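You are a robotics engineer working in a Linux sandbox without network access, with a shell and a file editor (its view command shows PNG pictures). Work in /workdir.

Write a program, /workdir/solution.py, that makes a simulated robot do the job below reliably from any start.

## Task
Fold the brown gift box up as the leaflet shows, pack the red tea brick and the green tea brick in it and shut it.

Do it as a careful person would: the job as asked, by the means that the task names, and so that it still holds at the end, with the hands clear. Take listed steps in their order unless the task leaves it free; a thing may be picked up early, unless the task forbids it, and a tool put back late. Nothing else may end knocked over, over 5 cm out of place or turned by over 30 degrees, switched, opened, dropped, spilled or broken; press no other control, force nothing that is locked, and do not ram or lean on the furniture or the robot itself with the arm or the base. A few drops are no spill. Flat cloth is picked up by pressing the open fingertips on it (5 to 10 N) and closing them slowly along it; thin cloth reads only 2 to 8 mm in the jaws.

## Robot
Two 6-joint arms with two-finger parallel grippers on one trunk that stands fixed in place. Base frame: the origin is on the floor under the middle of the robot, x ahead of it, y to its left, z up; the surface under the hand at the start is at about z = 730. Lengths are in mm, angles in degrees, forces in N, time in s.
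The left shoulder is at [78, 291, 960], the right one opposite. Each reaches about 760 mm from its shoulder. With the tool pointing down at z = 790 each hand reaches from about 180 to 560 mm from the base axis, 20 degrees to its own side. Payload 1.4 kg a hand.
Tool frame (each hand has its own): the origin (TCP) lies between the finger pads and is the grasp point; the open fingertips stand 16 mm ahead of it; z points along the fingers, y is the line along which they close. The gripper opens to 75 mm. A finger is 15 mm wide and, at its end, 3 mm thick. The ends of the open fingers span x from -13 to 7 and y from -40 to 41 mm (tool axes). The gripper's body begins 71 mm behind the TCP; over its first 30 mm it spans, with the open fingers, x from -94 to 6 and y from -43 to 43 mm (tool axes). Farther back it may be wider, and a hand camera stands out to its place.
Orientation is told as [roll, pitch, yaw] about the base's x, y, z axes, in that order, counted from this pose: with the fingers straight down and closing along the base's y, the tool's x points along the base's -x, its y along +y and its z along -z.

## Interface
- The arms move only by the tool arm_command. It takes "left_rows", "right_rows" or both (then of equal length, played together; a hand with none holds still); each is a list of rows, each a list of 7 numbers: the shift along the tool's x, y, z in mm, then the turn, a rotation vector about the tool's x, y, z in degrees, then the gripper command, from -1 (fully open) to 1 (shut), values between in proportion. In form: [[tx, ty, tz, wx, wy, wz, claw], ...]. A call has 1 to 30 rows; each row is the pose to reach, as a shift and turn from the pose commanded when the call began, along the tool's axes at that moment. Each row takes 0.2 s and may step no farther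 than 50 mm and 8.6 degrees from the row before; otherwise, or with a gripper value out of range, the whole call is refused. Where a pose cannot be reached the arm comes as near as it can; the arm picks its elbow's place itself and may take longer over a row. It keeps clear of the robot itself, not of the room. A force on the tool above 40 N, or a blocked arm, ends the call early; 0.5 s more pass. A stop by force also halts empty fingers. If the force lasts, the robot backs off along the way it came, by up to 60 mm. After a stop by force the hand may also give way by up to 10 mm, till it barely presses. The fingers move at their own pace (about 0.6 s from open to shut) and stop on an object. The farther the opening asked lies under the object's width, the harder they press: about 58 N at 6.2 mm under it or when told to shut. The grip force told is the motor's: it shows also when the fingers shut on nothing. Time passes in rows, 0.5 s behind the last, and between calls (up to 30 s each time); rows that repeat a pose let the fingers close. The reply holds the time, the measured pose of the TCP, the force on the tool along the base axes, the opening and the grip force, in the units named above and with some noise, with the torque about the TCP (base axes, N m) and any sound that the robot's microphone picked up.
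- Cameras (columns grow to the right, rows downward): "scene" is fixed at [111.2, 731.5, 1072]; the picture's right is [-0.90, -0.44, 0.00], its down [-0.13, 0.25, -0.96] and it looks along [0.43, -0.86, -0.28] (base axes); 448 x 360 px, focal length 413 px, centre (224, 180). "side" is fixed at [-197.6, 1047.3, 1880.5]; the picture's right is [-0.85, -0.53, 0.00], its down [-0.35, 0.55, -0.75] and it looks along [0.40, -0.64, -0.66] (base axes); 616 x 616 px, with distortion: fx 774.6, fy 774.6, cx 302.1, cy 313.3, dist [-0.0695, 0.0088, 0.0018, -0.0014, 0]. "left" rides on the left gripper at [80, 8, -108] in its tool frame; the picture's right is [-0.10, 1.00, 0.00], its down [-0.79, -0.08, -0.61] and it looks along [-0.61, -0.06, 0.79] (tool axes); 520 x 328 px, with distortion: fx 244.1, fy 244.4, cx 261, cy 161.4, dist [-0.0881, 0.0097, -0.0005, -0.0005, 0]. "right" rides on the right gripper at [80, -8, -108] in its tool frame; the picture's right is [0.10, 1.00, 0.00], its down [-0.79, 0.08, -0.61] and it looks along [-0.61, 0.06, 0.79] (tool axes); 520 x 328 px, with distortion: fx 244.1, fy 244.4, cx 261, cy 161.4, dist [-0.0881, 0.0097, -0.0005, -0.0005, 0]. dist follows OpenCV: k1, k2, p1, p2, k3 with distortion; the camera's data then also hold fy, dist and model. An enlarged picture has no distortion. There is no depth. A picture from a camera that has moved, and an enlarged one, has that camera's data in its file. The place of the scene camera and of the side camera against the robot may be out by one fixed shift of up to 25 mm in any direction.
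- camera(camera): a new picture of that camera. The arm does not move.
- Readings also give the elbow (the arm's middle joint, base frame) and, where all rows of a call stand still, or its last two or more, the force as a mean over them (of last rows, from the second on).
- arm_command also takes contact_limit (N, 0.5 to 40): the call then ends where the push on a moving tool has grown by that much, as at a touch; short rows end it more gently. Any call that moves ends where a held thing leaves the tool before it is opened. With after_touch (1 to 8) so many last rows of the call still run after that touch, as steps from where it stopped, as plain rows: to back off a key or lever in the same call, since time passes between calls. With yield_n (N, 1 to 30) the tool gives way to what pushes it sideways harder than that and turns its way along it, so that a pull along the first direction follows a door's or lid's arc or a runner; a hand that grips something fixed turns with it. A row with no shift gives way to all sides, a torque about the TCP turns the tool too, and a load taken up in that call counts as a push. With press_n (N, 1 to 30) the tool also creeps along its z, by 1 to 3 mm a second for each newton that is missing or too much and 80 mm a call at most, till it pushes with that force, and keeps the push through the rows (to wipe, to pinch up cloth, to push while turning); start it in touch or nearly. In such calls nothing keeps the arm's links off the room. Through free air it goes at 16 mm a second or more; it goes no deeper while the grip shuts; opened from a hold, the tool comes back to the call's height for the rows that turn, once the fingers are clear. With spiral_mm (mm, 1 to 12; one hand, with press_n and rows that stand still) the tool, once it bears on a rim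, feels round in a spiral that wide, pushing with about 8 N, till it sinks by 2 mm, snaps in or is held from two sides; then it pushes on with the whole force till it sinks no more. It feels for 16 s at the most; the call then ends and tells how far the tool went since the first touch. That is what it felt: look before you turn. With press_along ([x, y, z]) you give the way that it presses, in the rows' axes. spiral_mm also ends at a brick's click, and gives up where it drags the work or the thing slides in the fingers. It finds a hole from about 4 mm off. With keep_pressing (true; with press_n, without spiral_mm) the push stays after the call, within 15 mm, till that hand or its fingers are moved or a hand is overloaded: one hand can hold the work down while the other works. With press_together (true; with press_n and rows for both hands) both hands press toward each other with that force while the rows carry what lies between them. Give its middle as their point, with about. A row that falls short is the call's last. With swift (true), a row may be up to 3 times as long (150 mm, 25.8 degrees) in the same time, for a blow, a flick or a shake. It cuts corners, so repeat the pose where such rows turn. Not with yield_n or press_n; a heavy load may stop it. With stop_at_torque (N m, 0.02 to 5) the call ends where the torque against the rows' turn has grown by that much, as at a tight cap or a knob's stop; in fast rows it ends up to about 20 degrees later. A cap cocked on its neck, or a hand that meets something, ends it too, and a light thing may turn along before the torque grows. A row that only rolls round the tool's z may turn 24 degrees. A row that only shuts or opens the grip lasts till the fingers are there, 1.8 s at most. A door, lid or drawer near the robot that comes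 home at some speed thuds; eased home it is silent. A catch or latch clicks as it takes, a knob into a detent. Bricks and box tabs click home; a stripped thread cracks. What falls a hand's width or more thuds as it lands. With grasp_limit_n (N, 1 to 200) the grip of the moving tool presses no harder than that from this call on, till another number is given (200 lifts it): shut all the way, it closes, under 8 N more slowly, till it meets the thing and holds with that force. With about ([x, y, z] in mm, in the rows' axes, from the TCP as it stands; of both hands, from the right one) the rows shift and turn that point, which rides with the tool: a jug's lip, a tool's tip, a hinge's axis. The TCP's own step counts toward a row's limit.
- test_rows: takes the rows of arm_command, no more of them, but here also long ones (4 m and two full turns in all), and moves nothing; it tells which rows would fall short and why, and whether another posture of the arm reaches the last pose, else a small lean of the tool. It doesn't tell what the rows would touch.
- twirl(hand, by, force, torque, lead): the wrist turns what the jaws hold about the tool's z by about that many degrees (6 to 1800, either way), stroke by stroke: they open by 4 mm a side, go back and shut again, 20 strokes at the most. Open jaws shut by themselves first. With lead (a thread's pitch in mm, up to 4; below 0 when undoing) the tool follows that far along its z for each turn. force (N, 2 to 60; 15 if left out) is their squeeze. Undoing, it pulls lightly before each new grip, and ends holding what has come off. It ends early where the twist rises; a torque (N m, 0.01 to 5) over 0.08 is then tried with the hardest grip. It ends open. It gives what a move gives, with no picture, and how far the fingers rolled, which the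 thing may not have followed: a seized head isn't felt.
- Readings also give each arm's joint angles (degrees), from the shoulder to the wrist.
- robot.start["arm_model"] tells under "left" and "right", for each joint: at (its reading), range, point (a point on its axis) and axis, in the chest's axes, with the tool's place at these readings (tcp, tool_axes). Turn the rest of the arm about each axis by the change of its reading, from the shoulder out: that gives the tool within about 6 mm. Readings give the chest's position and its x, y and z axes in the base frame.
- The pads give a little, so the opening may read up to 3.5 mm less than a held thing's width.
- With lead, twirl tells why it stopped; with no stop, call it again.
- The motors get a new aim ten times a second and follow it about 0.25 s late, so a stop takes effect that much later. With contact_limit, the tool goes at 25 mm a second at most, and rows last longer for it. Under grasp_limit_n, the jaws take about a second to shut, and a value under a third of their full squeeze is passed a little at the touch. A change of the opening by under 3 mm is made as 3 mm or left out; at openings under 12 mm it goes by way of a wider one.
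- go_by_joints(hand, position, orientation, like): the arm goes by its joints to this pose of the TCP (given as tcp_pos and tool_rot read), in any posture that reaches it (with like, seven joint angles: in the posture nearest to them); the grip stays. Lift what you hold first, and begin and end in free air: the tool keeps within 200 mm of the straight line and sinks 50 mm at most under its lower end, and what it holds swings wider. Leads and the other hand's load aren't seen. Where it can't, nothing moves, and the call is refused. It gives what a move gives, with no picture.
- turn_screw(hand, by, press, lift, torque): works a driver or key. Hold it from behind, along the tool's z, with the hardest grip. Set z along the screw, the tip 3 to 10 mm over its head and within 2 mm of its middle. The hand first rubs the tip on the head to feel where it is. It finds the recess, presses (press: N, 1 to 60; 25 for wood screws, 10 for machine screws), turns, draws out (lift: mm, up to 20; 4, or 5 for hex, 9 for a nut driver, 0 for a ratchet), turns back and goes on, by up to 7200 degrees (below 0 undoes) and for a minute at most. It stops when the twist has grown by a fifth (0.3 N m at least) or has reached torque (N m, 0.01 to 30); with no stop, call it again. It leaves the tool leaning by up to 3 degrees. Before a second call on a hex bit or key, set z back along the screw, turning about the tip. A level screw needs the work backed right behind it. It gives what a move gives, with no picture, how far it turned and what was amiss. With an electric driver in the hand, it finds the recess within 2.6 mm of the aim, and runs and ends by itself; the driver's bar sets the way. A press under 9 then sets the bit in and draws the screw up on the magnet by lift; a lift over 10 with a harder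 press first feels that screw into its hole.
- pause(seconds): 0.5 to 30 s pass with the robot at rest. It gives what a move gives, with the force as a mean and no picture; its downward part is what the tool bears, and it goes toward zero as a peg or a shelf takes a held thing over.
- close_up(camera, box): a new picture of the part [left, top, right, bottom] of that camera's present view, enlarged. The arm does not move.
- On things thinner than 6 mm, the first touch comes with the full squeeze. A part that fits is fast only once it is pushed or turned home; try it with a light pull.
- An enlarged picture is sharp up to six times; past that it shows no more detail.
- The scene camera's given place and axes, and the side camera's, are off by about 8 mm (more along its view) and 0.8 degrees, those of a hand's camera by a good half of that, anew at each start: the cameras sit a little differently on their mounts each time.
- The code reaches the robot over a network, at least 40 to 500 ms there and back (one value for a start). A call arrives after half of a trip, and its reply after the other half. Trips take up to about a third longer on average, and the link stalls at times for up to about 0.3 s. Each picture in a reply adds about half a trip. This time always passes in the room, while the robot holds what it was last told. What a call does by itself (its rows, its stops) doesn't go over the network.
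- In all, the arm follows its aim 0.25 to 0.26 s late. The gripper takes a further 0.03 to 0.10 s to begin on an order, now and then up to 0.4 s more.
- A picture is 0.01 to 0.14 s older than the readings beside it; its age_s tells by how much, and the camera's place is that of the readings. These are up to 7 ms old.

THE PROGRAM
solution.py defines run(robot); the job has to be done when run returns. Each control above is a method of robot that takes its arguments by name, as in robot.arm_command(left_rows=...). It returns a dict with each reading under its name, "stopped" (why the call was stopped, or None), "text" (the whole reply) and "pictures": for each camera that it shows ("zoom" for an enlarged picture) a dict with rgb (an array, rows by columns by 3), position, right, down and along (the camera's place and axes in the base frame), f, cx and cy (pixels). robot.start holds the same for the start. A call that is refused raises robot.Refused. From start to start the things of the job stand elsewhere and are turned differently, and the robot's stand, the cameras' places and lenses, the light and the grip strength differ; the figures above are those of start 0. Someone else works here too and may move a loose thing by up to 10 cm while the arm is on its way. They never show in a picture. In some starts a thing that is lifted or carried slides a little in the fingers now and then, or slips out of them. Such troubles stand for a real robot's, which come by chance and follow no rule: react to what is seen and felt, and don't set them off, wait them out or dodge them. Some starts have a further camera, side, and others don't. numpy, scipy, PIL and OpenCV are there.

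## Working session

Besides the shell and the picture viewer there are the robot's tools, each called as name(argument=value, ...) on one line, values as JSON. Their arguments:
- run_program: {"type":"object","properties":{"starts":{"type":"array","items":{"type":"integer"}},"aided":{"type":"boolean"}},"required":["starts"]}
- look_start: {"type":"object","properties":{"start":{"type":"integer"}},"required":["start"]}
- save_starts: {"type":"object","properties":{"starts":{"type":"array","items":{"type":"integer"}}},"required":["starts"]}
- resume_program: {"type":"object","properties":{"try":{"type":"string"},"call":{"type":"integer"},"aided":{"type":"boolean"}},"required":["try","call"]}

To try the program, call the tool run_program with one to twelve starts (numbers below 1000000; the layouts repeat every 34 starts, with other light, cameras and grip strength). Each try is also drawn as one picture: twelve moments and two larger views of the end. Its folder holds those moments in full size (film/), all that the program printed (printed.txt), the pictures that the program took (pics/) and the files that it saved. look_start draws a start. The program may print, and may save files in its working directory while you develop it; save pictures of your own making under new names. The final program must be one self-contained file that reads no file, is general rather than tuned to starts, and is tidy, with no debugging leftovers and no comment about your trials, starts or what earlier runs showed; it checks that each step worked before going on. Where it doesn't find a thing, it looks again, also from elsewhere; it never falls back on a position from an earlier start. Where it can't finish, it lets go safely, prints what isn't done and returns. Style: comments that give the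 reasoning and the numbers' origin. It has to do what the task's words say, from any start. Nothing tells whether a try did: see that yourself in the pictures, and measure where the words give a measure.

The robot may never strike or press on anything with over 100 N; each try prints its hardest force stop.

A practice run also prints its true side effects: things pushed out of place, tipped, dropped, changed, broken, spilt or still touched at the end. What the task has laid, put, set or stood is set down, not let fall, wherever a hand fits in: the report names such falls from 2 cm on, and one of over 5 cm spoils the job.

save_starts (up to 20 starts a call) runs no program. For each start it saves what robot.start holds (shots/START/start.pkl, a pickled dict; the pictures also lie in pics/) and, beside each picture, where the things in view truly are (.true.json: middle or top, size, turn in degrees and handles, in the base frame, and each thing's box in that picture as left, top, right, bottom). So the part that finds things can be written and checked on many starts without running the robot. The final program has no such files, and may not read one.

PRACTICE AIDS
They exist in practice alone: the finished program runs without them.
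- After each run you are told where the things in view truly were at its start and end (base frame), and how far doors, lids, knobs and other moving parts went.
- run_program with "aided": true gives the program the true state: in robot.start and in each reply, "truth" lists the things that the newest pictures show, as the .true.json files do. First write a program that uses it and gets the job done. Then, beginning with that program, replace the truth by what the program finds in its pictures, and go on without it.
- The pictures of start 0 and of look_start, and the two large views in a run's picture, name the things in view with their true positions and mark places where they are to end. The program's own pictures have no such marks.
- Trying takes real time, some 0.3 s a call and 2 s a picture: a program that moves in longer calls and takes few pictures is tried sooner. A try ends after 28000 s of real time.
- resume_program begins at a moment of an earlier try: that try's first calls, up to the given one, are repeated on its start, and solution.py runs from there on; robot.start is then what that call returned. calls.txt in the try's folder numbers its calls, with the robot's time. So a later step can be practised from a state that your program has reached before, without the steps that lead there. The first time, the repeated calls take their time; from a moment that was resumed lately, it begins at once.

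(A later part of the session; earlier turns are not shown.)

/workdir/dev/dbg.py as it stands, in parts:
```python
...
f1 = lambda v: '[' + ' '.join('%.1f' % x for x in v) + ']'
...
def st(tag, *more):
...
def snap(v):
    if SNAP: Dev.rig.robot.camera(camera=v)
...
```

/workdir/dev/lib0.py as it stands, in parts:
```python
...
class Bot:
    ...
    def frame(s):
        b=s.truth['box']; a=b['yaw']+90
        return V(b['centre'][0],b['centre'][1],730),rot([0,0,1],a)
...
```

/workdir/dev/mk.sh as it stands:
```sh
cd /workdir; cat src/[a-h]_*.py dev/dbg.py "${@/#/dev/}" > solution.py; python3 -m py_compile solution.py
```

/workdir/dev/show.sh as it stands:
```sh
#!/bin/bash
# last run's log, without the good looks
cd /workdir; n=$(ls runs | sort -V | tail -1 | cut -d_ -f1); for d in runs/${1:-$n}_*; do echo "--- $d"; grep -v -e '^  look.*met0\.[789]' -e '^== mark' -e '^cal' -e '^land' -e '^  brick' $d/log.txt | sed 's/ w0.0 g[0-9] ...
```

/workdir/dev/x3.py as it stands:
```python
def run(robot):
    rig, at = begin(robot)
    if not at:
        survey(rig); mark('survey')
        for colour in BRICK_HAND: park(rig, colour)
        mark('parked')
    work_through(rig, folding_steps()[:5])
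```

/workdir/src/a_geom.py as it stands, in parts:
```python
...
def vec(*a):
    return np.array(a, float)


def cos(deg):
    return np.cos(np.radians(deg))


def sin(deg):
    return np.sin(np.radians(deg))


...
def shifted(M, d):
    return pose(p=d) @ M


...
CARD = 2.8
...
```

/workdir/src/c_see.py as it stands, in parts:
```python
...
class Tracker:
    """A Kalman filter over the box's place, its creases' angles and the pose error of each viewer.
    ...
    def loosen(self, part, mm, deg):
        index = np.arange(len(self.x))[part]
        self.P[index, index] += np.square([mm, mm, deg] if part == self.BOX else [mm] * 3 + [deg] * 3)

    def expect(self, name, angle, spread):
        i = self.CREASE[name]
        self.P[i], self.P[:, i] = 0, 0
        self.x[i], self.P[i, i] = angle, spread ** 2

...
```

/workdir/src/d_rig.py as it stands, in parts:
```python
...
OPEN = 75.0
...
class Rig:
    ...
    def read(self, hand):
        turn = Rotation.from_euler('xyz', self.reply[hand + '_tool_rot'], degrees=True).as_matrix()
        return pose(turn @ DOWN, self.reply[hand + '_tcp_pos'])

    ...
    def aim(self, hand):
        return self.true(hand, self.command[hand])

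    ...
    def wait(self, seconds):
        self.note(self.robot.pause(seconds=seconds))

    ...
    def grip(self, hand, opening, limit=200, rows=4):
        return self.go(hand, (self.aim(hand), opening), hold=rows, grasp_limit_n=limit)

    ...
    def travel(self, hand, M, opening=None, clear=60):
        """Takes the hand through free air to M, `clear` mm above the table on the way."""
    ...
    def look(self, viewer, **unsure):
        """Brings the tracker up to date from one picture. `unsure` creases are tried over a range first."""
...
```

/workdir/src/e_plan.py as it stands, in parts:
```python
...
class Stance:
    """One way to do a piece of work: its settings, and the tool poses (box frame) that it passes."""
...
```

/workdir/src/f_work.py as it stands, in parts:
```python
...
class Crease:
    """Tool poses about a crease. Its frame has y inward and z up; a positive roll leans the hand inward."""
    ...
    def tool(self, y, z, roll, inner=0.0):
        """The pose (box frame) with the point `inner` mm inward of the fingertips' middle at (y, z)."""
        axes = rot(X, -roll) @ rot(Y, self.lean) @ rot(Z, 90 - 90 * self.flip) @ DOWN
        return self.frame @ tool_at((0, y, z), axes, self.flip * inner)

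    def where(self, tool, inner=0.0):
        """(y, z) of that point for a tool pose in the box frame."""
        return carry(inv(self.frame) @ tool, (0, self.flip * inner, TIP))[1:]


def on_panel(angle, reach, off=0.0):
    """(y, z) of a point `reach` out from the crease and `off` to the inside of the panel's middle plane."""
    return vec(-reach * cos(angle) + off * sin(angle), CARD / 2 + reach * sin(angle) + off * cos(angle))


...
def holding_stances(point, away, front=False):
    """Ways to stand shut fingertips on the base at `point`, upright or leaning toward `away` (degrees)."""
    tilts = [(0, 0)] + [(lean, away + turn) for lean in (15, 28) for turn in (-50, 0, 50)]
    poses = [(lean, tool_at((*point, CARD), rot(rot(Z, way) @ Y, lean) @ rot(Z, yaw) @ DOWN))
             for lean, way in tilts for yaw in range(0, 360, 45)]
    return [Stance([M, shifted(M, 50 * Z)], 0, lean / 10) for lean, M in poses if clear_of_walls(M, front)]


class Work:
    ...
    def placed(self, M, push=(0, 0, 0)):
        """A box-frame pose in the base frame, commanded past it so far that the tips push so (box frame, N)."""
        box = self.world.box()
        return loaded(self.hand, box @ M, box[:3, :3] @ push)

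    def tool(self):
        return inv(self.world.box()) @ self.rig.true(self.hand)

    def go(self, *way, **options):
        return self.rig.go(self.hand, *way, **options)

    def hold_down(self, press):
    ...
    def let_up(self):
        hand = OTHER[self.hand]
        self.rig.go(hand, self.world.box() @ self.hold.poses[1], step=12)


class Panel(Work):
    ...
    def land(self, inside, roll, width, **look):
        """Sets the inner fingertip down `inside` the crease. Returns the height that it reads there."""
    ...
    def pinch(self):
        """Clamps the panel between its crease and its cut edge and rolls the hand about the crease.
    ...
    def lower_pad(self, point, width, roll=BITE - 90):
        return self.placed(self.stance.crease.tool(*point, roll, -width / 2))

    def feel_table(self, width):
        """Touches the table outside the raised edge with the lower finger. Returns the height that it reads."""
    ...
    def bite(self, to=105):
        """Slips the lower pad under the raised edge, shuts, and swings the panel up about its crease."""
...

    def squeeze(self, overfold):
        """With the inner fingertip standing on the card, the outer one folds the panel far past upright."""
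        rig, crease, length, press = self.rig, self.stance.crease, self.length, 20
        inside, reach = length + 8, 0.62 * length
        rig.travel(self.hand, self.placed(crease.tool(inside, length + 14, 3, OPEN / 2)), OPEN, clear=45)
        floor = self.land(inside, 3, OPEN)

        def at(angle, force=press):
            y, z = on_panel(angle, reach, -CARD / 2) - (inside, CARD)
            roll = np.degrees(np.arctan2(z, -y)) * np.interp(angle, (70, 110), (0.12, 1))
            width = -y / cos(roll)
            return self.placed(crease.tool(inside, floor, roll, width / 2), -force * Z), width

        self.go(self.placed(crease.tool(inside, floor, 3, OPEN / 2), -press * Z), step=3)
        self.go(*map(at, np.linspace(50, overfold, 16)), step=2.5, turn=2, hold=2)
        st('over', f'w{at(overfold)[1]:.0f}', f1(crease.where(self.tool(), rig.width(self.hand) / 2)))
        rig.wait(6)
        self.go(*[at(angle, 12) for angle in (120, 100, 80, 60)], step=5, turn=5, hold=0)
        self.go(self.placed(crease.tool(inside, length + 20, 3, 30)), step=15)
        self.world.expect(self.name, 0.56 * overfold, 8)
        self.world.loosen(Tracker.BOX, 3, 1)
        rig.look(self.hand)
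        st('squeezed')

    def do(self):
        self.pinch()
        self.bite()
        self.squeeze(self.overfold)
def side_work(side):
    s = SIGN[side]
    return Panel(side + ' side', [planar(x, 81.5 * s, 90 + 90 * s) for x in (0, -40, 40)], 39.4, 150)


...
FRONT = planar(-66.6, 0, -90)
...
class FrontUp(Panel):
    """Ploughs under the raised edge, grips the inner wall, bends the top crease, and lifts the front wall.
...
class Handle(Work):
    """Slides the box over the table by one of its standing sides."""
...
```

```bash
cd /workdir; bash dev/show.sh 025 | head -60; bash dev/show.sh 023 | grep -e over -e squeezed -e bitten -e swung -e pinch -e '---'
```

```text
--- runs/025_start5
resumed /workdir/runs/024_start5/marks.pkl left front ear
WORK inner wall right 15
rolled c158 t344 r:F[-1 0 24] w40.1 g12 B[371 -55]100 RFE=74 RS=74 WT=6 RBE=-1 IW=10 LFE=88 LS=80 [5.9 3.2]
pinch top c159 t349 r:F[1 5 13] B[378 -55]99 RFE=78 RS=84 WT=-1 IW=5 [-2.7 3.4]
pinched c161 t352 r:F[0 -2 -2] w52.7 g0 B[380 -54]98 RFE=74 RS=80 False
WORK front wall right 15
hold c167 t364 l:F[1 -1 17] B[380 -54]98
  look right c169 met0.67 box[373.6 -43.7 100.3] err[-2.1 8.4 1.7 -2.7 0.8 2.5]
table c171 t370 l:F[2 -0 18] r:F[-5 -0 12] w35.4 g0 B[380 -54]98 [-95.4 4.2]
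ploughed c172 t372 l:F[1 -1 17] r:F[-8 -1 7] w35.7 g0 B[380 -54]98
raised c173 t374 l:F[1 -0 17] r:F[-6 -1 -0] w36.0 g2 B[380 -54]98 FW=7 WT=6 IW=12
raised c175 t377 l:F[2 -0 18] r:F[-4 -1 1] w36.0 g1 B[380 -54]98 FW=24 WT=14 IW=20
raised c177 t379 l:F[1 -1 17] r:F[-3 -2 1] w35.7 g1 B[380 -54]98 RFE=80 RS=76 FW=62 WT=7 IW=12
raised c179 t381 l:F[1 -0 18] r:F[-3 -1 2] w35.7 g1 B[380 -54]98 RFE=90 RS=75 FW=90 WT=5 IW=10 LFE=90
front up c184 t390 l:F[0 1 0] r:F[-1 -0 0] w35.7 g0 B[380 -54]98 RFE=74 FW=49 WT=1 IW=8 LFE=88
WORK tabs right 14
hold c190 t405 l:F[6 -1 22] B[380 -54]98
  look right c192 met0.67 box[373.9 -43.9 100.1] err[-2.7 8.5 2.5 -2.8 1.0 1.7]
pushed c193 t411 l:F[4 -2 21] r:F[-2 -1 0] w41.5 g0 B[380 -54]98 RFE=85 RS=73 FW=78 WT=2
turn40 c194 t414 l:F[5 -1 20] r:F[-4 -1 4] w41.5 g0 B[380 -55]98 RFE=114 FW=96 WT=11 IW=15 LFE=125 LS=76 [13.6 65.2] [-24.3 48.2]
turn75 c196 t416 l:F[4 -1 22] r:F[-2 0 7] w41.5 g1 B[380 -55]98 RFE=146 RS=70 FW=104 WT=31 IW=19 LFE=146 LS=70 [26.5 56.0] [-11.0 38.2]
turn110 c198 t418 l:F[5 -1 21] r:F[-1 -0 8] w38.8 g1 B[380 -55]98 RFE=161 RS=66 FW=108 WT=66 IW=15 LFE=161 LS=66 [33.1 42.0] [-2.6 26.7]
  # 200 ['stopped in row 6 (right hand): the held thing left the tool; the commanded pose is now the measured one']
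turn145 c200 t420 l:F[3 -1 8] r:F[1 -0 3] w24.8 g1 B[380 -55]98 RFE=170 RS=63 WT=102 IW=14 LFE=170 LS=63 [30.8 30.8] [6.5 25.9]
  # 202 ['stopped in row 2 (right hand): the held thing left the tool; the commanded pose is now the measured one']
turn180 c202 t422 l:F[1 -0 5] r:F[-1 0 3] w20.7 g8 B[380 -55]98 RFE=169 FW=106 WT=112 LFE=170 [27.2 29.9] [6.8 26.2]
squeezed c204 t424 l:F[2 -1 4] r:F[-5 -0 7] w10.5 g45 B[380 -54]98 RFE=164 FW=88 WT=158 IW=-17 LFE=164
rolled c209 t430 l:F[-0 0 -1] r:F[-1 -1 -0] w29.6 g0 B[380 -54]99 RFE=98 RS=64 FW=61 WT=85 IW=0 LFE=99 LS=65
--- runs/023_start0
pinch top c33 t73 l:F[2 -2 20] w34.6 g10 B[387 58]-1 LS=46 [0.5 2.8]
pinched c35 t78 l:F[2 -1 -1] w57.1 g0 B[387 58]-1 LS=20 True
swung c45 t100 l:F[2 -3 15] w1.9 g50 B[383 48]-1 tilt1 RFE=1 FW=1 LS=101
bitten c48 t106 l:F[1 -1 -1] w30.0 g0 B[382 57]0 LS=54
over c57 t125 l:F[2 -3 18] w29.4 g2 B[382 57]0 FW=0 LFE=-4 LS=136 LBE=-4 w30 [41.6 5.1]
squeezed c61 t136 l:F[-0 1 -0] w60.4 g0 B[382 57]0 LFE=-1 LS=80 LBE=-1
pinch top c79 t186 l:F[1 -2 16] w34.9 g15 B[422 121]-60 RS=47 [1.9 -0.4]
pinched c81 t190 l:F[3 1 -1] w57.4 g0 B[422 121]-60 RS=21 True
swung c91 t212 l:F[-2 -1 1] w1.9 g53 B[425 124]-58 tilt2 RS=103 BW=2
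bitten c94 t218 l:F[0 0 -1] w30.0 g0 B[418 124]-59 RS=55 BW=-0
over c101 t234 l:F[2 2 14] w29.8 g2 B[417 124]-59 RFE=-3 RS=136 RBE=-3 w30 [40.3 1.5]
squeezed c105 t246 l:F[-0 -0 -1] w61.2 g0 B[417 125]-59 RFE=-1 RS=80 RBE=-1
pinch top c145 t370 l:F[0 0 19] w37.4 g9 B[432 122]-59 RS=79 WT=8 IW=44 [3.8 1.8]
pinched c147 t374 l:F[1 1 -1] w55.8 g0 B[429 124]-58 WT=1 IW=19 True
squeezed c191 t465 l:F[-0 0 0] r:F[3 -1 18] w0.0 g44 B[436 119]-60
--- runs/023_start5
pinch top c34 t65 r:F[-1 1 12] B[352 -46]-4 RS=18 [-0.9 1.5]
pinched c36 t68 r:F[1 1 -0] w57.5 g0 B[352 -46]-4 False
swung c46 t86 r:F[-1 -1 1] w2.0 g43 B[356 -37]-4 tilt3 RS=100 LFE=1 LS=2
bitten c49 t92 r:F[0 0 -1] w29.9 g0 B[352 -44]-5 RS=52
over c58 t108 r:F[1 3 17] w29.6 g3 B[352 -45]-5 RFE=-2 RS=136 RBE=-2 w30 [39.9 3.5]
squeezed c62 t119 r:F[0 -1 -0] w60.5 g0 B[352 -45]-5 RFE=-1 RS=80 RBE=-1
pinch top c71 t145 l:F[1 -2 22] w35.0 g10 B[352 -45]-5 LS=48 [1.6 7.5]
pinched c73 t149 l:F[2 -2 -1] w57.5 g0 B[352 -44]-5 LS=20 True
swung c82 t167 l:F[0 -2 12] w2.0 g51 B[354 -60]-6 LS=103
bitten c85 t172 l:F[1 -0 -1] w29.9 g0 B[356 -52]-5 LS=54
over c94 t189 l:F[1 -4 19] w29.9 g3 B[356 -51]-5 LFE=-4 LS=136 LBE=-4 w30 [41.5 7.6]
squeezed c98 t200 l:F[-1 -0 -1] w60.5 g0 B[356 -51]-5 LFE=-1 LS=80 LBE=-1
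pinch top c137 t306 r:F[-1 -3 23] w33.7 g8 B[371 -47]-7 WT=25 IW=26 LS=78 [3.3 6.9]
pinched c139 t309 r:F[1 0 -1] w55.8 g0 B[368 -51]-7 FW=-1 WT=7 IW=8 LS=71 True
squeezed c193 t402 l:F[1 0 -0] r:F[3 0 20] w0.0 g39 B[413 -44]-60
```

```bash
cd /workdir; sed -n '/^class FrontUp/,/^class Handle/p' runs/025_start5/solution.py
```

```text
class FrontUp(Panel):
    """Ploughs under the raised edge with the lower finger and swings the front wall up."""

    def __init__(self):
        super().__init__('front wall', [FRONT], 83.1, 0)
        self.holds = holding_stances((35, 25), 0) + holding_stances((35, -25), 0)

    def passes(self, crease):
        return [crease.tool(y, z, self.BITE - 90, -18) for y, z in ((-95, 3), (-95, 30), (-45, 45), (10, 62))]

    def do(self):
        rig, world, width = self.rig, self.world, 36
        self.hold_down(20)
        rig.travel(self.hand, self.lower_pad((-95, 30), width), width, clear=25)
        rig.look(self.hand)
        lift = self.feel_table(width)
        arc = [on_panel(angle, np.interp(angle, (0, 40), (72, 62))) + lift for angle in np.linspace(2, 100, 15)]
        self.go(self.lower_pad(lift + (-92, 4), width), self.lower_pad(arc[0], width), step=4, hold=0)
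        st('ploughed')
        for part in (arc[:4], arc[4:8], arc[8:12], arc[12:]):
            self.go(*[self.lower_pad(point, width) for point in part], step=5, hold=0)
            st('raised')
            snap(self.hand)
        rig.wait(3)
        self.go(*[self.lower_pad(point, width) for point in (arc[10], arc[7], arc[7] + (-25, 10), (-75, 95))], step=10)
        for name, angle in (('front wall', 50), ('wall top', 10), ('inner wall', 25)):
            world.expect(name, angle, 10)
        rig.look(self.hand)
        self.let_up()
        st('front up')


class FrontRoll(Work):
    """Rolls the inner wall over the ears with the inner finger, and squeezes its tabs into their slots."""
    name = 'tabs'

    def __init__(self):
        creases = [Crease(FRONT, flip, lean) for flip in (1, -1) for lean in (0, -10, 10, -20, 20)]
        self.stances = [Stance([c.tool(-65, 62, -25, 20)] + [self.at(c, turn)[0] for turn in (90, 135, 180)], 35,
                               abs(c.lean) / 4, crease=c) for c in creases]
        self.holds = holding_stances((40, 30), 0) + holding_stances((40, -30), 0)

    @staticmethod
    def at(crease, turn):
        """Pose and opening with the inner wall turned so far from straight up, the front wall upright."""
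        y, z = vec(0, 40.4) + 6.7 * vec(sin(turn / 2), cos(turn / 2)) + 25 * vec(sin(turn), cos(turn))
        y, z = vec(y, z) + CARD / 2 * vec(-cos(turn), sin(turn))
        # Leaning outward brings the outer finger down early, before the front wall can spring away.
        roll = np.interp(turn, (100, 165), (-25, 0))
        width = 42 if turn < 80 else (y + CARD / 2 + np.interp(turn, (90, 130), (8, 0))) / cos(roll)
        return crease.tool(y, z, roll, width / 2), width

    def do(self):
        rig, world, crease = self.rig, self.world, self.stance.crease

        def at(turn):
            M, width = self.at(crease, turn)
            force = np.interp(turn, (0, 90, 130, 180), (5, 0, 0, 0)), 0, -np.interp(turn, (0, 90, 180), (0, 8, 3))
            return self.placed(M, force), width

        self.hold_down(22)
        rig.travel(self.hand, self.placed(crease.tool(-68, 95, -25, 21)), 42)
        rig.look(self.hand)
        self.go(self.placed(crease.tool(-68, 60, -25, 21)), self.placed(crease.tool(-10, 64, -25, 21)), step=8, hold=0)
        st('pushed')
        for first in (10, 45, 80, 115, 150):
            self.go(*map(at, np.linspace(first, first + 30, 6)), step=4, turn=3, hold=0)
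            st(f'turn{first + 30}', f1(crease.where(self.tool(), rig.width(self.hand) / 2)), f1(crease.where(self.tool(), -rig.width(self.hand) / 2)))
            snap(self.hand)
        rig.grip(self.hand, 0)
        st('squeezed')
        snap(self.hand)
        rig.grip(self.hand, 30)
        self.go(self.placed(crease.tool(3, 80, 0)), step=12)
        for name in ('front wall', 'wall top', 'inner wall'):
            world.expect(name, 90, 3)
        rig.look(self.hand)
        self.let_up()
        st('rolled')


class Handle(Work):
```

```bash
cd /workdir; python3 - <<'E'
import re
s=open('src/f_work.py').read()
a=s.index("    def squeeze(self, overfold):"); b=s.index("    def do(self):\n        self.pinch()\n        self.bite()")
s=s[:a]+'''    def squeeze(self, overfold):
        """With the inner fingertip standing on the card, the outer one folds the panel far past upright."""
        rig, crease, length, press = self.rig, self.stance.crease, self.length, 27
        inside = length + 8
        rig.travel(self.hand, self.placed(crease.tool(inside, length + 14, 3, OPEN / 2)), OPEN, clear=45)
        floor = self.land(inside, 3, OPEN)

        def at(angle, force=press):
            y, z = on_panel(angle, 0.75 * length) - (inside, 0)
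            roll = min(np.degrees(np.arctan2(z, -y)), np.interp(angle, (70, 115), (3, 30)))
            width = (inside * sin(angle) + CARD / 2 * (1 + cos(angle))) / sin(angle - roll)
            push = crease.frame[:3, :3] @ vec(0, force / 5, -force)  # the inward part spares the inner tip's friction
            return self.placed(crease.tool(inside, floor, roll, width / 2), push), width

        self.go(self.placed(crease.tool(inside, floor, 3, OPEN / 2), -0.7 * press * Z), step=3, hold=0)
        self.go(*map(at, np.linspace(50, overfold, 18)), step=3, turn=2.5, hold=2)
        st('over', f'w{at(overfold)[1]:.0f}', f1(crease.where(self.tool(), rig.width(self.hand) / 2)))
        rig.wait(10)
        st('held')
        self.go(*[at(angle, 12) for angle in (120, 100, 80, 60)], step=5, turn=5, hold=0, loose=True)
        self.go(self.placed(crease.tool(inside, length + 20, 3, 30)), step=15)
        self.world.expect(self.name, 0.59 * overfold, 8)
        self.world.loosen(Tracker.BOX, 3, 1)
        rig.look(self.hand)
        st('squeezed')

'''+s[b:]
s=s.replace("39.4, 150)","39.4, 150)")
a=s.index("class FrontUp(Panel):"); b=s.index("class Handle(Work):")
s=s[:a]+'''class FrontUp(Panel):
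    """Ploughs under the raised edge with the lower finger and swings the front wall up."""

    def __init__(self):
        super().__init__('front wall', [FRONT], 83.1, 0)
        self.holds = holding_stances((35, 25), 0) + holding_stances((35, -25), 0)

    def passes(self, crease):
        return [crease.tool(y, z, self.BITE - 90, -18) for y, z in ((-95, 3), (-95, 30), (-45, 45), (0, 62))]

    def do(self):
        rig, world, width = self.rig, self.world, 36
        self.hold_down(22)
        rig.travel(self.hand, self.lower_pad((-95, 30), width), width, clear=25)
        rig.look(self.hand)
        lift = self.feel_table(width)

        def under(angle, reach):
            return self.lower_pad(on_panel(angle, reach) + lift, width)

        self.go(under(0.5, 92), under(0.5, 74), under(8, 68), step=4, hold=0)
        st('ploughed')
        self.go(*[under(angle, 64) for angle in np.linspace(16, 92, 10)], step=6, hold=10)
        st('raised')
        self.go(under(70, 64), under(45, 64), under(35, 100), under(52, 120), step=12)
        for name, angle in (('front wall', 48), ('wall top', 3), ('inner wall', 9)):
            world.expect(name, angle, 6)
        rig.look(self.hand)
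        self.let_up()
        st('front up')


class FrontRoll(Work):
    """Rolls the inner wall over the ears with the inner finger, and squeezes its tabs into their slots."""
    name = 'tabs'

    def __init__(self):
        creases = [Crease(FRONT, flip, lean) for flip in (1, -1) for lean in (0, -10, 10, -20, 20)]
        self.stances = [Stance([c.tool(-65, 62, -25, 20)] + [self.at(c, turn)[0] for turn in (90, 135, 180)], 35,
                               abs(c.lean) / 4, crease=c) for c in creases]
        self.holds = holding_stances((40, 30), 0) + holding_stances((40, -30), 0)

    @staticmethod
    def at(crease, turn):
        """Pose and opening with the inner wall turned so far from straight up, the front wall upright."""
        top = min(turn, 85)
        y, z = (vec(0, 40.4) + 6.7 * vec(sin(top), cos(top)) + 27 * vec(sin(turn), cos(turn))
                + CARD / 2 * vec(-cos(turn), sin(turn)))
        # Leaning outward brings the outer finger down early, before the front wall can spring away.
        roll = np.interp(turn, (100, 165), (-25, 0))
        width = 44 if turn < 80 else (y + CARD / 2 + np.interp(turn, (90, 130), (4, 0))) / cos(roll)
        return crease.tool(y, z, roll, width / 2), width

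    def do(self):
        rig, world, crease = self.rig, self.world, self.stance.crease

        def at(turn):
            M, width = self.at(crease, turn)
            force = np.interp(turn, (0, 45, 90), (3, 2, 0)), 0, -np.interp(turn, (0, 90, 180), (0, 8, 4))
            return self.placed(M, force), width

        self.hold_down(22)
        rig.travel(self.hand, self.placed(crease.tool(-72, 95, -25, 22)), 44)
        rig.look(self.hand)
        self.go(self.placed(crease.tool(-72, 60, -25, 22)), self.placed(crease.tool(-40, 66, -25, 22)),
                self.placed(crease.tool(-10, 72, -25, 22)), step=8, hold=0)
        st('pushed')
        for first in (10, 45, 80, 115, 150):
            self.go(*map(at, np.linspace(first, first + 30, 6)), step=4, turn=3, hold=0, loose=True)
            st(f'turn{first + 30}', f1(crease.where(self.tool(), rig.width(self.hand) / 2)), f1(crease.where(self.tool(), -rig.width(self.hand) / 2)))
            snap(self.hand)
        rig.grip(self.hand, 0)
        st('squeezed')
        self.go(shifted(rig.aim(self.hand), -5 * Z), step=2, hold=3)
        st('dragged')
        snap(self.hand)
        self.go((self.placed(crease.tool(3, 14, 0)), 60), hold=3, loose=True)
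        st('opened')
        self.go(self.placed(crease.tool(3, 80, 0)), step=12, loose=True)
        for name in ('front wall', 'wall top', 'inner wall'):
            world.expect(name, 90, 3)
        rig.look(self.hand)
        self.let_up()
        st('rolled')


'''+s[b:]
open('src/f_work.py','w').write(s)
E
bash dev/mk.sh x3.py; pip list 2>/dev/null | head -40
```

```text
(no output)
```

run_program(starts=[5,0], aided=true)

```text
start 5: the program ran to its end; ended at 430 s after 203 calls; force stops 0; side effects: none; picture: runs/027_start5/film.png
truly, at the start (base frame, mm): brown gift box middle [352.0, -46.0, 731.0], turned -94.0 degrees; red tea brick middle [380.0, 186.0, 741.0], turned -176.0 degrees; brown gift box inside top [354.0, -46.0, 733.0], turned -94.0 degrees; green tea brick middle [411.0, -259.0, 741.0], turned -85.0 degrees; brown gift box right front ear middle [258.0, -141.0, 731.0], turned to -0.0 degrees (shut 90.0, open 0.0); brown gift box right side middle [345.0, -147.0, 731.0], turned to 0.0 degrees (shut 90.0, open 0.0); brown gift box front wall middle [266.0, -40.0, 731.0], turned to -0.0 degrees (shut 90.0, open 0.0); brown gift box wall top middle [243.0, -39.0, 731.0], turned to -0.0 degrees (shut 90.0, open 0.0); brown gift box right back ear middle [430.0, -153.0, 731.0], turned to 0.0 degrees (shut 90.0, open 0.0); brown gift box inner wall middle [221.0, -37.0, 731.0], turned to 0.0 degrees (shut 90.0, open 0.0); brown gift box back wall middle [438.0, -52.0, 731.0], turned to -0.0 degrees (shut 90.0, open 0.0); brown gift box right lid wing middle [515.0, -149.0, 731.0], turned to 0.0 degrees (shut 90.0, open 0.0); brown gift box left front ear middle [272.0, 61.0, 731.0], turned to -0.0 degrees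 (shut 90.0, open 0.0); brown gift box left side middle [359.0, 55.0, 731.0], turned to 0.0 degrees (shut 90.0, open 0.0); brown gift box lid middle [519.0, -58.0, 731.0], turned to 0.0 degrees (shut 90.0, open 0.0); brown gift box left back ear middle [444.0, 48.0, 731.0], turned to 0.0 degrees (shut 90.0, open 0.0)
truly, at the end (base frame, mm): brown gift box middle [388.0, -39.0, 731.0], turned 165.0 degrees; red tea brick middle [400.0, 428.0, 741.0], turned -70.0 degrees; brown gift box inside top [388.0, -40.0, 733.0], turned 165.0 degrees; green tea brick middle [395.0, -433.0, 741.0], turned -111.0 degrees; brown gift box inner wall middle [405.0, 22.0, 779.0], turned to 1.3 degrees (shut 90.0, open 0.0); brown gift box wall top middle [410.0, 41.0, 767.0], turned to 87.2 degrees (shut 90.0, open 0.0); brown gift box front wall middle [408.0, 35.0, 749.0], turned to 60.6 degrees (shut 90.0, open 0.0); brown gift box back wall middle [365.0, -122.0, 732.0], turned to 0.0 degrees (shut 90.0, open 0.0); brown gift box right back ear middle [277.0, -97.0, 748.0], turned to 0.1 degrees (shut 90.0, open 0.0); brown gift box left front ear middle [474.0, -1.0, 761.0], turned to 99.8 degrees (shut 90.0, open 0.0); brown gift box right front ear middle [334.0, 38.0, 761.0], turned to 99.1 degrees (shut 90.0, open 0.0); brown gift box right side middle [299.0, -14.0, 748.0], turned to 57.1 degrees (shut 90.0, open 0.0); brown gift box left side middle [477.0, -63.0, 748.0], turned to 56.2 degrees (shut 90.0, open 0.0); brown gift box left back ear middle [454.0, -146.0, 748.0], turned to 0.5 degrees (shut 90.0, open 0.0); brown gift box lid middle [344.0, -200.0, 732.0], turned to -0.0 degrees (shut 90.0, open 0.0); brown gift box right lid wing middle [255.0, -178.0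, 732.0], turned to 0.2 degrees (shut 90.0, open 0.0)
truly, parts that move: brown gift box right front ear turns from 90 (shut) to 0 (open) degrees: -0 at the start, -0 to 164.4 on the way, 99.1 at the end; brown gift box right side turns from 90 (shut) to 0 (open) degrees: 0 at the start, 0 to 119 on the way, 57.1 at the end; brown gift box front wall turns from 90 (shut) to 0 (open) degrees: -0 at the start, -0.3 to 110.7 on the way, 60.6 at the end; brown gift box wall top turns from 90 (shut) to 0 (open) degrees: -0 at the start, -0 to 152.9 on the way, 87.2 at the end; brown gift box right back ear turns from 90 (shut) to 0 (open) degrees: 0 at the start, 0 to 0.1 on the way, 0.1 at the end; brown gift box inner wall turns from 90 (shut) to 0 (open) degrees: 0 at the start, -10 to 15 on the way, 1.3 at the end; brown gift box back wall turns from 90 (shut) to 0 (open) degrees: -0 at the start, -0.8 to 1.5 on the way, 0 at the end; brown gift box right lid wing turns from 90 (shut) to 0 (open) degrees: 0 at the start, 0 to 0.2 on the way, 0.2 at the end

start 0: the program ran to its end; ended at 497 s after 205 calls; force stops 3, the hardest at 59 N; side effects: none; picture: runs/027_start0/film.png
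truly, at the start (base frame, mm): brown gift box middle [387.0, 59.0, 731.0], turned -91.0 degrees; red tea brick middle [427.0, 240.0, 741.0], turned -72.0 degrees; brown gift box inside top [389.0, 59.0, 733.0], turned -91.0 degrees; green tea brick middle [433.0, -203.0, 741.0], turned 52.0 degrees; brown gift box right front ear middle [298.0, -41.0, 731.0], turned to -0.0 degrees (shut 90.0, open 0.0); brown gift box right side middle [385.0, -43.0, 731.0], turned to 0.0 degrees (shut 90.0, open 0.0); brown gift box front wall middle [301.0, 60.0, 731.0], turned to -0.0 degrees (shut 90.0, open 0.0); brown gift box wall top middle [278.0, 61.0, 731.0], turned to -0.0 degrees (shut 90.0, open 0.0); brown gift box right back ear middle [471.0, -44.0, 731.0], turned to 0.0 degrees (shut 90.0, open 0.0); brown gift box inner wall middle [255.0, 61.0, 731.0], turned to 0.0 degrees (shut 90.0, open 0.0); brown gift box left front ear middle [301.0, 161.0, 731.0], turned to -0.0 degrees (shut 90.0, open 0.0); brown gift box back wall middle [473.0, 57.0, 731.0], turned to -0.0 degrees (shut 90.0, open 0.0); brown gift box left side middle [389.0, 160.0, 731.0], turned to 0.0 degrees (shut 90.0, open 0.0); brown gift box right lid wing middle [555.0, -36.0, 731.0], turned to 0.0 degrees (shut 90.0, open 0.0); brown gift box lid middle [554.0, 55.0, 731.0], turned to 0.0 degrees (shut 90.0, open 0.0); brown gift box left back ear middle [474.0, 158.0, 731.0], turned to 0.0 degrees (shut 90.0, open 0.0)
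truly, at the end (base frame, mm): brown gift box middle [404.0, 94.0, 731.0], turned -179.0 degrees; red tea brick middle [401.0, 429.0, 741.0], turned -70.0 degrees; brown gift box inside top [404.0, 92.0, 733.0], turned -179.0 degrees; green tea brick middle [400.0, -427.0, 741.0], turned 69.0 degrees; brown gift box inner wall middle [402.0, 178.0, 789.0], turned to 21.6 degrees (shut 90.0, open 0.0); brown gift box wall top middle [402.0, 183.0, 767.0], turned to 30.5 degrees (shut 90.0, open 0.0); brown gift box front wall middle [402.0, 172.0, 748.0], turned to 54.6 degrees (shut 90.0, open 0.0); brown gift box back wall middle [406.0, 7.0, 732.0], turned to 0.1 degrees (shut 90.0, open 0.0); brown gift box right back ear middle [321.0, 6.0, 750.0], turned to -0.0 degrees (shut 90.0, open 0.0); brown gift box right front ear middle [341.0, 159.0, 755.0], turned to 82.0 degrees (shut 90.0, open 0.0); brown gift box right side middle [319.0, 92.0, 751.0], turned to 79.4 degrees (shut 90.0, open 0.0); brown gift box left front ear middle [463.0, 161.0, 754.0], turned to 82.0 degrees (shut 90.0, open 0.0); brown gift box left back ear middle [490.0, 10.0, 751.0], turned to -0.4 degrees (shut 90.0, open 0.0); brown gift box left side middle [488.0, 95.0, 751.0], turned to 81.4 degrees (shut 90.0, open 0.0); brown gift box lid middle [407.0, -74.0, 732.0], turned to -0.1 degrees (shut 90.0, open 0.0); brown gift box right lid wing middle [316.0, -78.0, 732.0], turned to 0.2 degrees (shut 90.0, open 0.0)
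truly, parts that move: brown gift box right front ear turns from 90 (shut) to 0 (open) degrees: -0 at the start, -0.3 to 139.4 on the way, 82 at the end; brown gift box right side turns from 90 (shut) to 0 (open) degrees: 0 at the start, 0 to 133.6 on the way, 79.4 at the end; brown gift box front wall turns from 90 (shut) to 0 (open) degrees: -0 at the start, -0.4 to 95.5 on the way, 54.6 at the end; brown gift box wall top turns from 90 (shut) to 0 (open) degrees: -0 at the start, -0 to 60 on the way, 30.5 at the end; brown gift box right back ear turns from 90 (shut) to 0 (open) degrees: 0 at the start, -0.1 to 0.8 on the way, -0 at the end; brown gift box inner wall turns from 90 (shut) to 0 (open) degrees: 0 at the start, -0.4 to 42.2 on the way, 21.6 at the end; brown gift box left front ear turns from 90 (shut) to 0 (open) degrees: -0 at the start, -5.7 to 139.4 on the way, 82 at the end; brown gift box back wall turns from 90 (shut) to 0 (open) degrees: -0 at the start, -0.4 to 1 on the way, 0.1 at the end
```

```bash
cd /workdir; bash dev/show.sh | grep -v -e '^brick' -e '^parked' -e '^table' -e '^under' -e '^bit '
```

```text
--- runs/027_start0
survey 0.8427155836837718
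found c7 t4 B[387 59]-1 234.2754393186298 657.6633742575975
WORK left side left 15
rolled c32 t68 l:F[1 3 26] w48.1 g12 B[387 60]-1 LS=18 [9.8 1.7]
pinch top c33 t72 l:F[1 -3 26] w44.9 g7 B[387 60]-1 LS=44 [9.1 1.4]
pinched c35 t76 l:F[2 -2 -1] w59.2 g0 B[387 61]-1 LS=19 True
swung c45 t99 l:F[0 -1 7] w1.9 g52 B[381 53]-1 RFE=1 FW=1 LS=102
bitten c48 t104 l:F[-0 -0 -1] w30.0 g0 B[382 60]-1 RBE=1 LS=54
over c57 t124 l:F[1 3 23] w27.8 g2 B[382 60]-1 FW=0 LFE=-4 LS=136 LBE=-4 w28 [44.0 3.4]
held c58 t135 l:F[1 3 23] w27.4 g1 B[381 60]-1 LFE=-6 LBE=-6
squeezed c61 t140 l:F[0 -0 -1] w51.8 g0 B[382 56]-1 LFE=-0 LS=81 LBE=-0
WORK right side right 12
rolled c70 t166 r:F[3 -1 24] w46.9 g14 B[382 56]-1 RS=18 [7.3 1.1]
pinch top c71 t170 r:F[1 1 16] B[381 51]0 RS=14 [-2.4 2.2]
pinched c73 t174 r:F[1 1 -0] w59.2 g0 B[381 51]0 False
swung c83 t196 r:F[-1 -0 5] w2.7 g37 B[381 73]1 RS=91
bitten c86 t203 r:F[0 0 -2] w29.8 g0 B[379 54]-1 RS=48
over c95 t223 r:F[0 -5 19] w27.4 g0 B[380 56]-1 RFE=-0 RS=133 RBE=-0 w28 [42.8 2.2]
held c96 t234 r:F[1 -4 19] w27.4 g0 B[380 56]-1
squeezed c99 t240 r:F[-1 1 -2] w51.9 g0 B[380 59]-1 RS=79
move left 21 [404 80] -60
handle c104 t254 l:F[-1 1 1] w1.9 g58 B[380 60]-1 LS=87
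slid c105 t259 l:F[-2 1 1] w1.9 g58 B[401 88]-59
moved c108 t263 l:F[1 -0 -2] w30.0 g0 B[401 88]-59 LS=81
WORK left front ear left 13
hold c115 t279 r:F[1 1 23] B[401 88]-59
ear start c119 t288 l:F[-0 0 1] w2.1 g58 r:F[1 1 24] B[401 88]-59 LS=90
ear far c120 t294 l:F[-3 -1 3] w2.1 g58 r:F[1 1 23] B[401 88]-59 LFE=139 [-3.2 -4.0 1.7]
ear done c126 t309 l:F[-0 0 -0] w24.1 g0 r:F[0 -0 -0] B[401 88]-59 LFE=80 LS=82
move left 21 [404 80] -90
handle c131 t323 l:F[-1 -0 1] w1.9 g58 B[402 89]-59 RS=86
slid c132 t328 l:F[2 -1 4] w1.9 g58 B[405 92]-89
moved c135 t332 l:F[-0 0 -1] w30.0 g0 B[405 92]-89 RS=79
WORK right front ear left 12
hold c141 t348 r:F[2 2 23] B[405 92]-89
ear start c145 t356 l:F[-0 -0 2] w2.1 g58 r:F[2 2 24] B[405 92]-89 RS=90
ear far c146 t362 l:F[-1 2 4] w2.2 g58 r:F[2 2 23] B[405 92]-89 tilt1 RFE=139 BW=1 [-2.0 -2.6 1.5]
ear done c152 t377 l:F[1 0 0] w24.1 g0 r:F[0 0 -1] B[405 92]-89 RFE=81 RS=79 BW=-0
WORK inner wall left 15
rolled c161 t401 l:F[-1 2 26] w42.0 g11 B[405 92]-89 WT=8 IW=8 [6.8 1.0]
pinch top c162 t406 l:F[3 1 26] w38.9 g12 B[405 92]-89 FW=-0 WT=15 IW=21 LFE=81 [5.2 1.4]
pinched c164 t409 l:F[-0 -1 -0] w52.4 g0 B[405 95]-89 WT=4 IW=5 True
WORK front wall left 15
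hold c170 t424 r:F[1 2 20] B[405 95]-89
ploughed c175 t433 l:F[-5 1 -1] w36.3 g2 r:F[3 0 19] B[405 95]-89 WT=5 IW=6
raised c176 t440 l:F[-2 1 1] w36.1 g0 r:F[2 1 20] B[405 95]-89 RFE=86 RS=78 FW=79 WT=11 IW=11 LFE=87 LS=80
front up c179 t447 l:F[-0 1 -1] w36.0 g0 r:F[-1 1 -0] B[405 95]-89 RFE=82 FW=41 WT=6 IW=8 LFE=82
WORK tabs left 14
hold c185 t464 r:F[4 -1 19] B[405 95]-89
pushed c188 t471 l:F[-3 -1 -0] w43.9 g0 r:F[4 -1 20] B[405 95]-89 RFE=86 RS=77 FW=77 WT=9 IW=9 LFE=86 LS=79
turn40 c189 t474 l:F[-4 -1 4] w43.9 g0 r:F[3 -0 19] B[405 95]-89 RFE=109 FW=94 WT=19 IW=17 LFE=113 [18.1 67.0] [-21.9 48.9]
turn75 c191 t477 l:F[-5 1 9] w43.9 g0 r:F[3 -0 19] B[405 95]-89 RFE=114 FW=95 WT=52 IW=21 LFE=118 LS=77 [29.0 52.6] [-10.8 34.0]
turn110 c193 t480 l:F[-14 2 29] w37.8 g0 r:F[4 -0 19] B[405 95]-89 RFE=123 RS=78 WT=53 IW=28 LFE=120 LS=79 [31.0 45.3] [-3.7 30.3]
  # 195 ['stopped in row 6 (left hand): the force on the tool passed its limit at 41 N (the readings are from after the stop); the commanded
turn145 c195 t483 l:F[-5 4 18] w26.8 g10 r:F[3 1 7] B[405 95]-89 RFE=121 RS=80 FW=94 WT=49 IW=38 LS=79 [29.9 48.5] [4.2 41.0]
  # 197 ['stopped in row 7 (left hand): the force on the tool passed its limit at 44 N (the readings are from after the stop); the commanded
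turn180 c197 t486 l:F[-5 3 16] w35.2 g0 r:F[3 0 8] B[405 95]-89 RS=80 WT=50 LS=80 [30.1 47.9] [-4.4 40.6]
squeezed c199 t488 l:F[-7 2 17] w15.1 g58 r:F[7 1 22] B[405 95]-89 RFE=122 RS=81 WT=48 IW=42 LFE=122 LS=81
dragged c200 t490 l:F[-8 3 26] w14.5 g58 r:F[7 1 22] B[405 94]-89 WT=49
  # 202 ['stopped in row 3 (left hand): the force on the tool passed its limit at 59 N (the readings are from after the stop); the commanded
opened c202 t492 l:F[-4 3 15] w59.4 g0 r:F[4 1 9] B[405 94]-89 RFE=124 RS=82 FW=94 WT=60 IW=28 LFE=123 LS=82
rolled c205 t497 l:F[-0 2 -0] w59.7 g0 r:F[0 -0 1] B[404 94]-89 RFE=82 RS=79 FW=55 WT=30 IW=22 LFE=82
--- runs/027_start5
survey 0.8580874275777068
found c7 t4 B[352 -46]-4 196.67837329736784 625.9165398966909
WORK right side right 15
rolled c33 t59 r:F[2 -2 24] w48.3 g13 B[352 -46]-4 RS=18 [9.3 -0.0]
pinch top c34 t64 r:F[-0 1 14] B[353 -50]-3 RS=13 [-0.7 0.5]
pinched c36 t67 r:F[1 0 -0] w59.2 g0 B[352 -50]-4 False
swung c46 t86 r:F[-1 -1 2] w3.1 g37 B[356 -30]-4 tilt1 RS=79 FW=1 BW=-1 LFE=1 LS=1
bitten c49 t91 r:F[-1 1 -1] w30.3 g0 B[353 -43]-5 RS=40 BW=0
over c58 t107 r:F[-0 -5 19] w25.8 g0 B[353 -34]-5 RS=119 w28 [40.0 3.0]
held c59 t118 r:F[-0 -5 19] w25.8 g0 B[353 -34]-5
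squeezed c62 t123 r:F[-0 -0 -0] w51.3 g0 B[354 -31]-6 RS=70
WORK left side left 15
rolled c70 t143 l:F[3 2 25] w49.0 g8 B[354 -31]-6 LS=19 [9.6 2.6]
pinch top c71 t147 l:F[2 -4 21] w5.1 g0 B[354 -29]-6 LS=17 [0.9 5.4]
pinched c73 t150 l:F[2 -2 -1] w59.2 g0 B[353 -27]-6 False
swung c82 t168 l:F[3 -2 17] w2.7 g40 B[353 -45]-6 LS=93
bitten c85 t173 l:F[0 -0 -1] w30.3 g0 B[353 -40]-5 LS=48
over c94 t189 l:F[0 7 18] w27.2 g0 B[353 -48]-4 LS=113 w28 [38.7 6.7]
held c95 t200 l:F[1 6 18] w27.2 g0 B[353 -49]-4
squeezed c98 t205 l:F[-0 -0 0] w51.3 g0 B[354 -53]-3 LS=65
move right 21 [367 -40] -75
handle c103 t218 r:F[-0 -0 3] w2.0 g51 B[352 -55]-3 LS=87
slid c104 t224 r:F[2 3 7] w2.0 g52 B[371 -39]-74 tilt1 BW=2
moved c107 t228 r:F[-1 -1 -1] w30.3 g0 B[370 -39]-74 BW=0 LS=67
WORK left front ear left 13
hold c113 t239 r:F[2 1 24] B[370 -39]-74
ear start c117 t246 l:F[-1 -1 2] w2.0 g51 r:F[2 1 24] B[371 -38]-74 LFE=0 LS=90
ear far c118 t252 l:F[-3 -2 2] w2.0 g51 r:F[2 1 25] B[371 -38]-74 LFE=140 [-2.4 -0.4 2.4]
ear done c124 t266 l:F[-1 0 -1] w24.1 g0 r:F[1 -0 -1] B[371 -38]-74 LFE=81 LS=67
move left 21 [387 -40] -105
handle c129 t278 l:F[0 -0 -0] w2.0 g51 B[371 -38]-74 RS=87
slid c130 t283 l:F[2 -0 0] w2.0 g51 B[388 -41]-105
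moved c133 t286 l:F[2 1 -0] w30.3 g0 B[389 -42]-105 RS=70
WORK right front ear left 11
hold c139 t298 r:F[3 1 27] B[389 -42]-105
ear start c143 t305 l:F[-1 -2 1] w2.0 g52 r:F[3 1 26] B[389 -42]-105 RS=91
ear far c144 t311 l:F[-1 2 7] w2.4 g51 r:F[4 1 26] B[389 -42]-105 RFE=139 RS=93 [-1.5 0.2 4.0]
ear done c150 t324 l:F[1 2 -0] w24.1 g0 r:F[0 -0 -1] B[389 -42]-105 RFE=80 RS=70
WORK inner wall left 12
rolled c159 t348 l:F[-1 1 27] w41.8 g14 B[389 -41]-105 FW=-0 WT=8 IW=8 [5.1 2.8]
pinch top c160 t352 l:F[2 1 28] w40.5 g7 B[389 -41]-105 WT=21 IW=15 [3.4 5.3]
pinched c162 t355 l:F[1 3 -1] w52.7 g0 B[389 -39]-105 WT=5 IW=-2 True
WORK front wall left 15
hold c167 t366 r:F[3 1 23] B[389 -39]-105
ploughed c172 t375 l:F[-5 2 -1] w36.0 g2 r:F[2 1 24] B[389 -39]-105
raised c173 t382 l:F[-2 -1 -1] w36.0 g1 r:F[3 3 23] B[389 -39]-105 RFE=85 RS=69 FW=79 WT=12 IW=4 LFE=84 LS=66
front up c176 t387 l:F[0 -0 0] w35.7 g0 r:F[-0 1 -1] B[389 -39]-105 RFE=82 FW=40 WT=8 IW=2 LFE=82
WORK tabs left 14
hold c182 t402 r:F[8 1 26] B[389 -38]-105
  look left c184 met0.69 box[387.1 -37.4 -104.8] err[-3.3 6.2 5.6 -1.8 -0.2 1.4]
pushed c185 t408 l:F[-2 -1 -0] w43.5 g0 r:F[4 1 23] B[389 -38]-105 RFE=84 FW=78 WT=10 IW=3 LFE=84
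turn40 c186 t411 l:F[-3 0 4] w43.5 g0 r:F[6 1 22] B[389 -38]-105 RFE=116 RS=68 FW=99 WT=18 IW=8 LFE=112 LS=65 [16.4 67.9] [-23.2 49.9]
turn75 c188 t413 l:F[-1 -0 6] w43.9 g1 r:F[5 1 23] B[389 -38]-105 RFE=142 RS=64 FW=106 WT=43 IW=12 LFE=138 LS=62 [32.3 52.7] [-7.2 33.5]
turn110 c190 t415 l:F[0 -1 8] w38.8 g2 r:F[7 0 25] B[389 -38]-105 RFE=161 RS=60 FW=111 WT=74 IW=10 LFE=160 LS=59 [36.5 36.5] [0.9 21.1]
  # 192 ['stopped in row 6 (left hand): the held thing left the tool; the commanded pose is now the measured one']
turn145 c193 t419 l:F[-4 -1 12] w24.1 g4 r:F[8 2 26] B[389 -38]-105 RFE=164 RS=58 FW=94 WT=132 IW=6 LFE=164 LS=57 [21.1 20.9] [-2.8 17.6]
turn180 c195 t421 l:F[-8 6 19] w19.4 g50 r:F[8 1 27] B[389 -38]-105 RFE=161 FW=88 WT=152 IW=-9 LFE=161 LS=56 [15.6 20.8] [-3.8 20.2]
squeezed c197 t422 l:F[-8 5 19] w19.4 g52 r:F[8 3 27] B[389 -38]-105 WT=152
dragged c198 t424 l:F[-8 2 23] w19.4 g51 r:F[8 2 27] B[389 -38]-105 IW=-10
opened c200 t426 l:F[-1 3 2] w60.2 g0 r:F[8 2 28] B[389 -38]-106 RFE=136 FW=64 WT=111 IW=1 LFE=136
rolled c203 t430 l:F[-1 1 -1] w60.2 g0 r:F[1 0 -1] B[388 -39]-105 RFE=99 FW=61 WT=87 LFE=100
```

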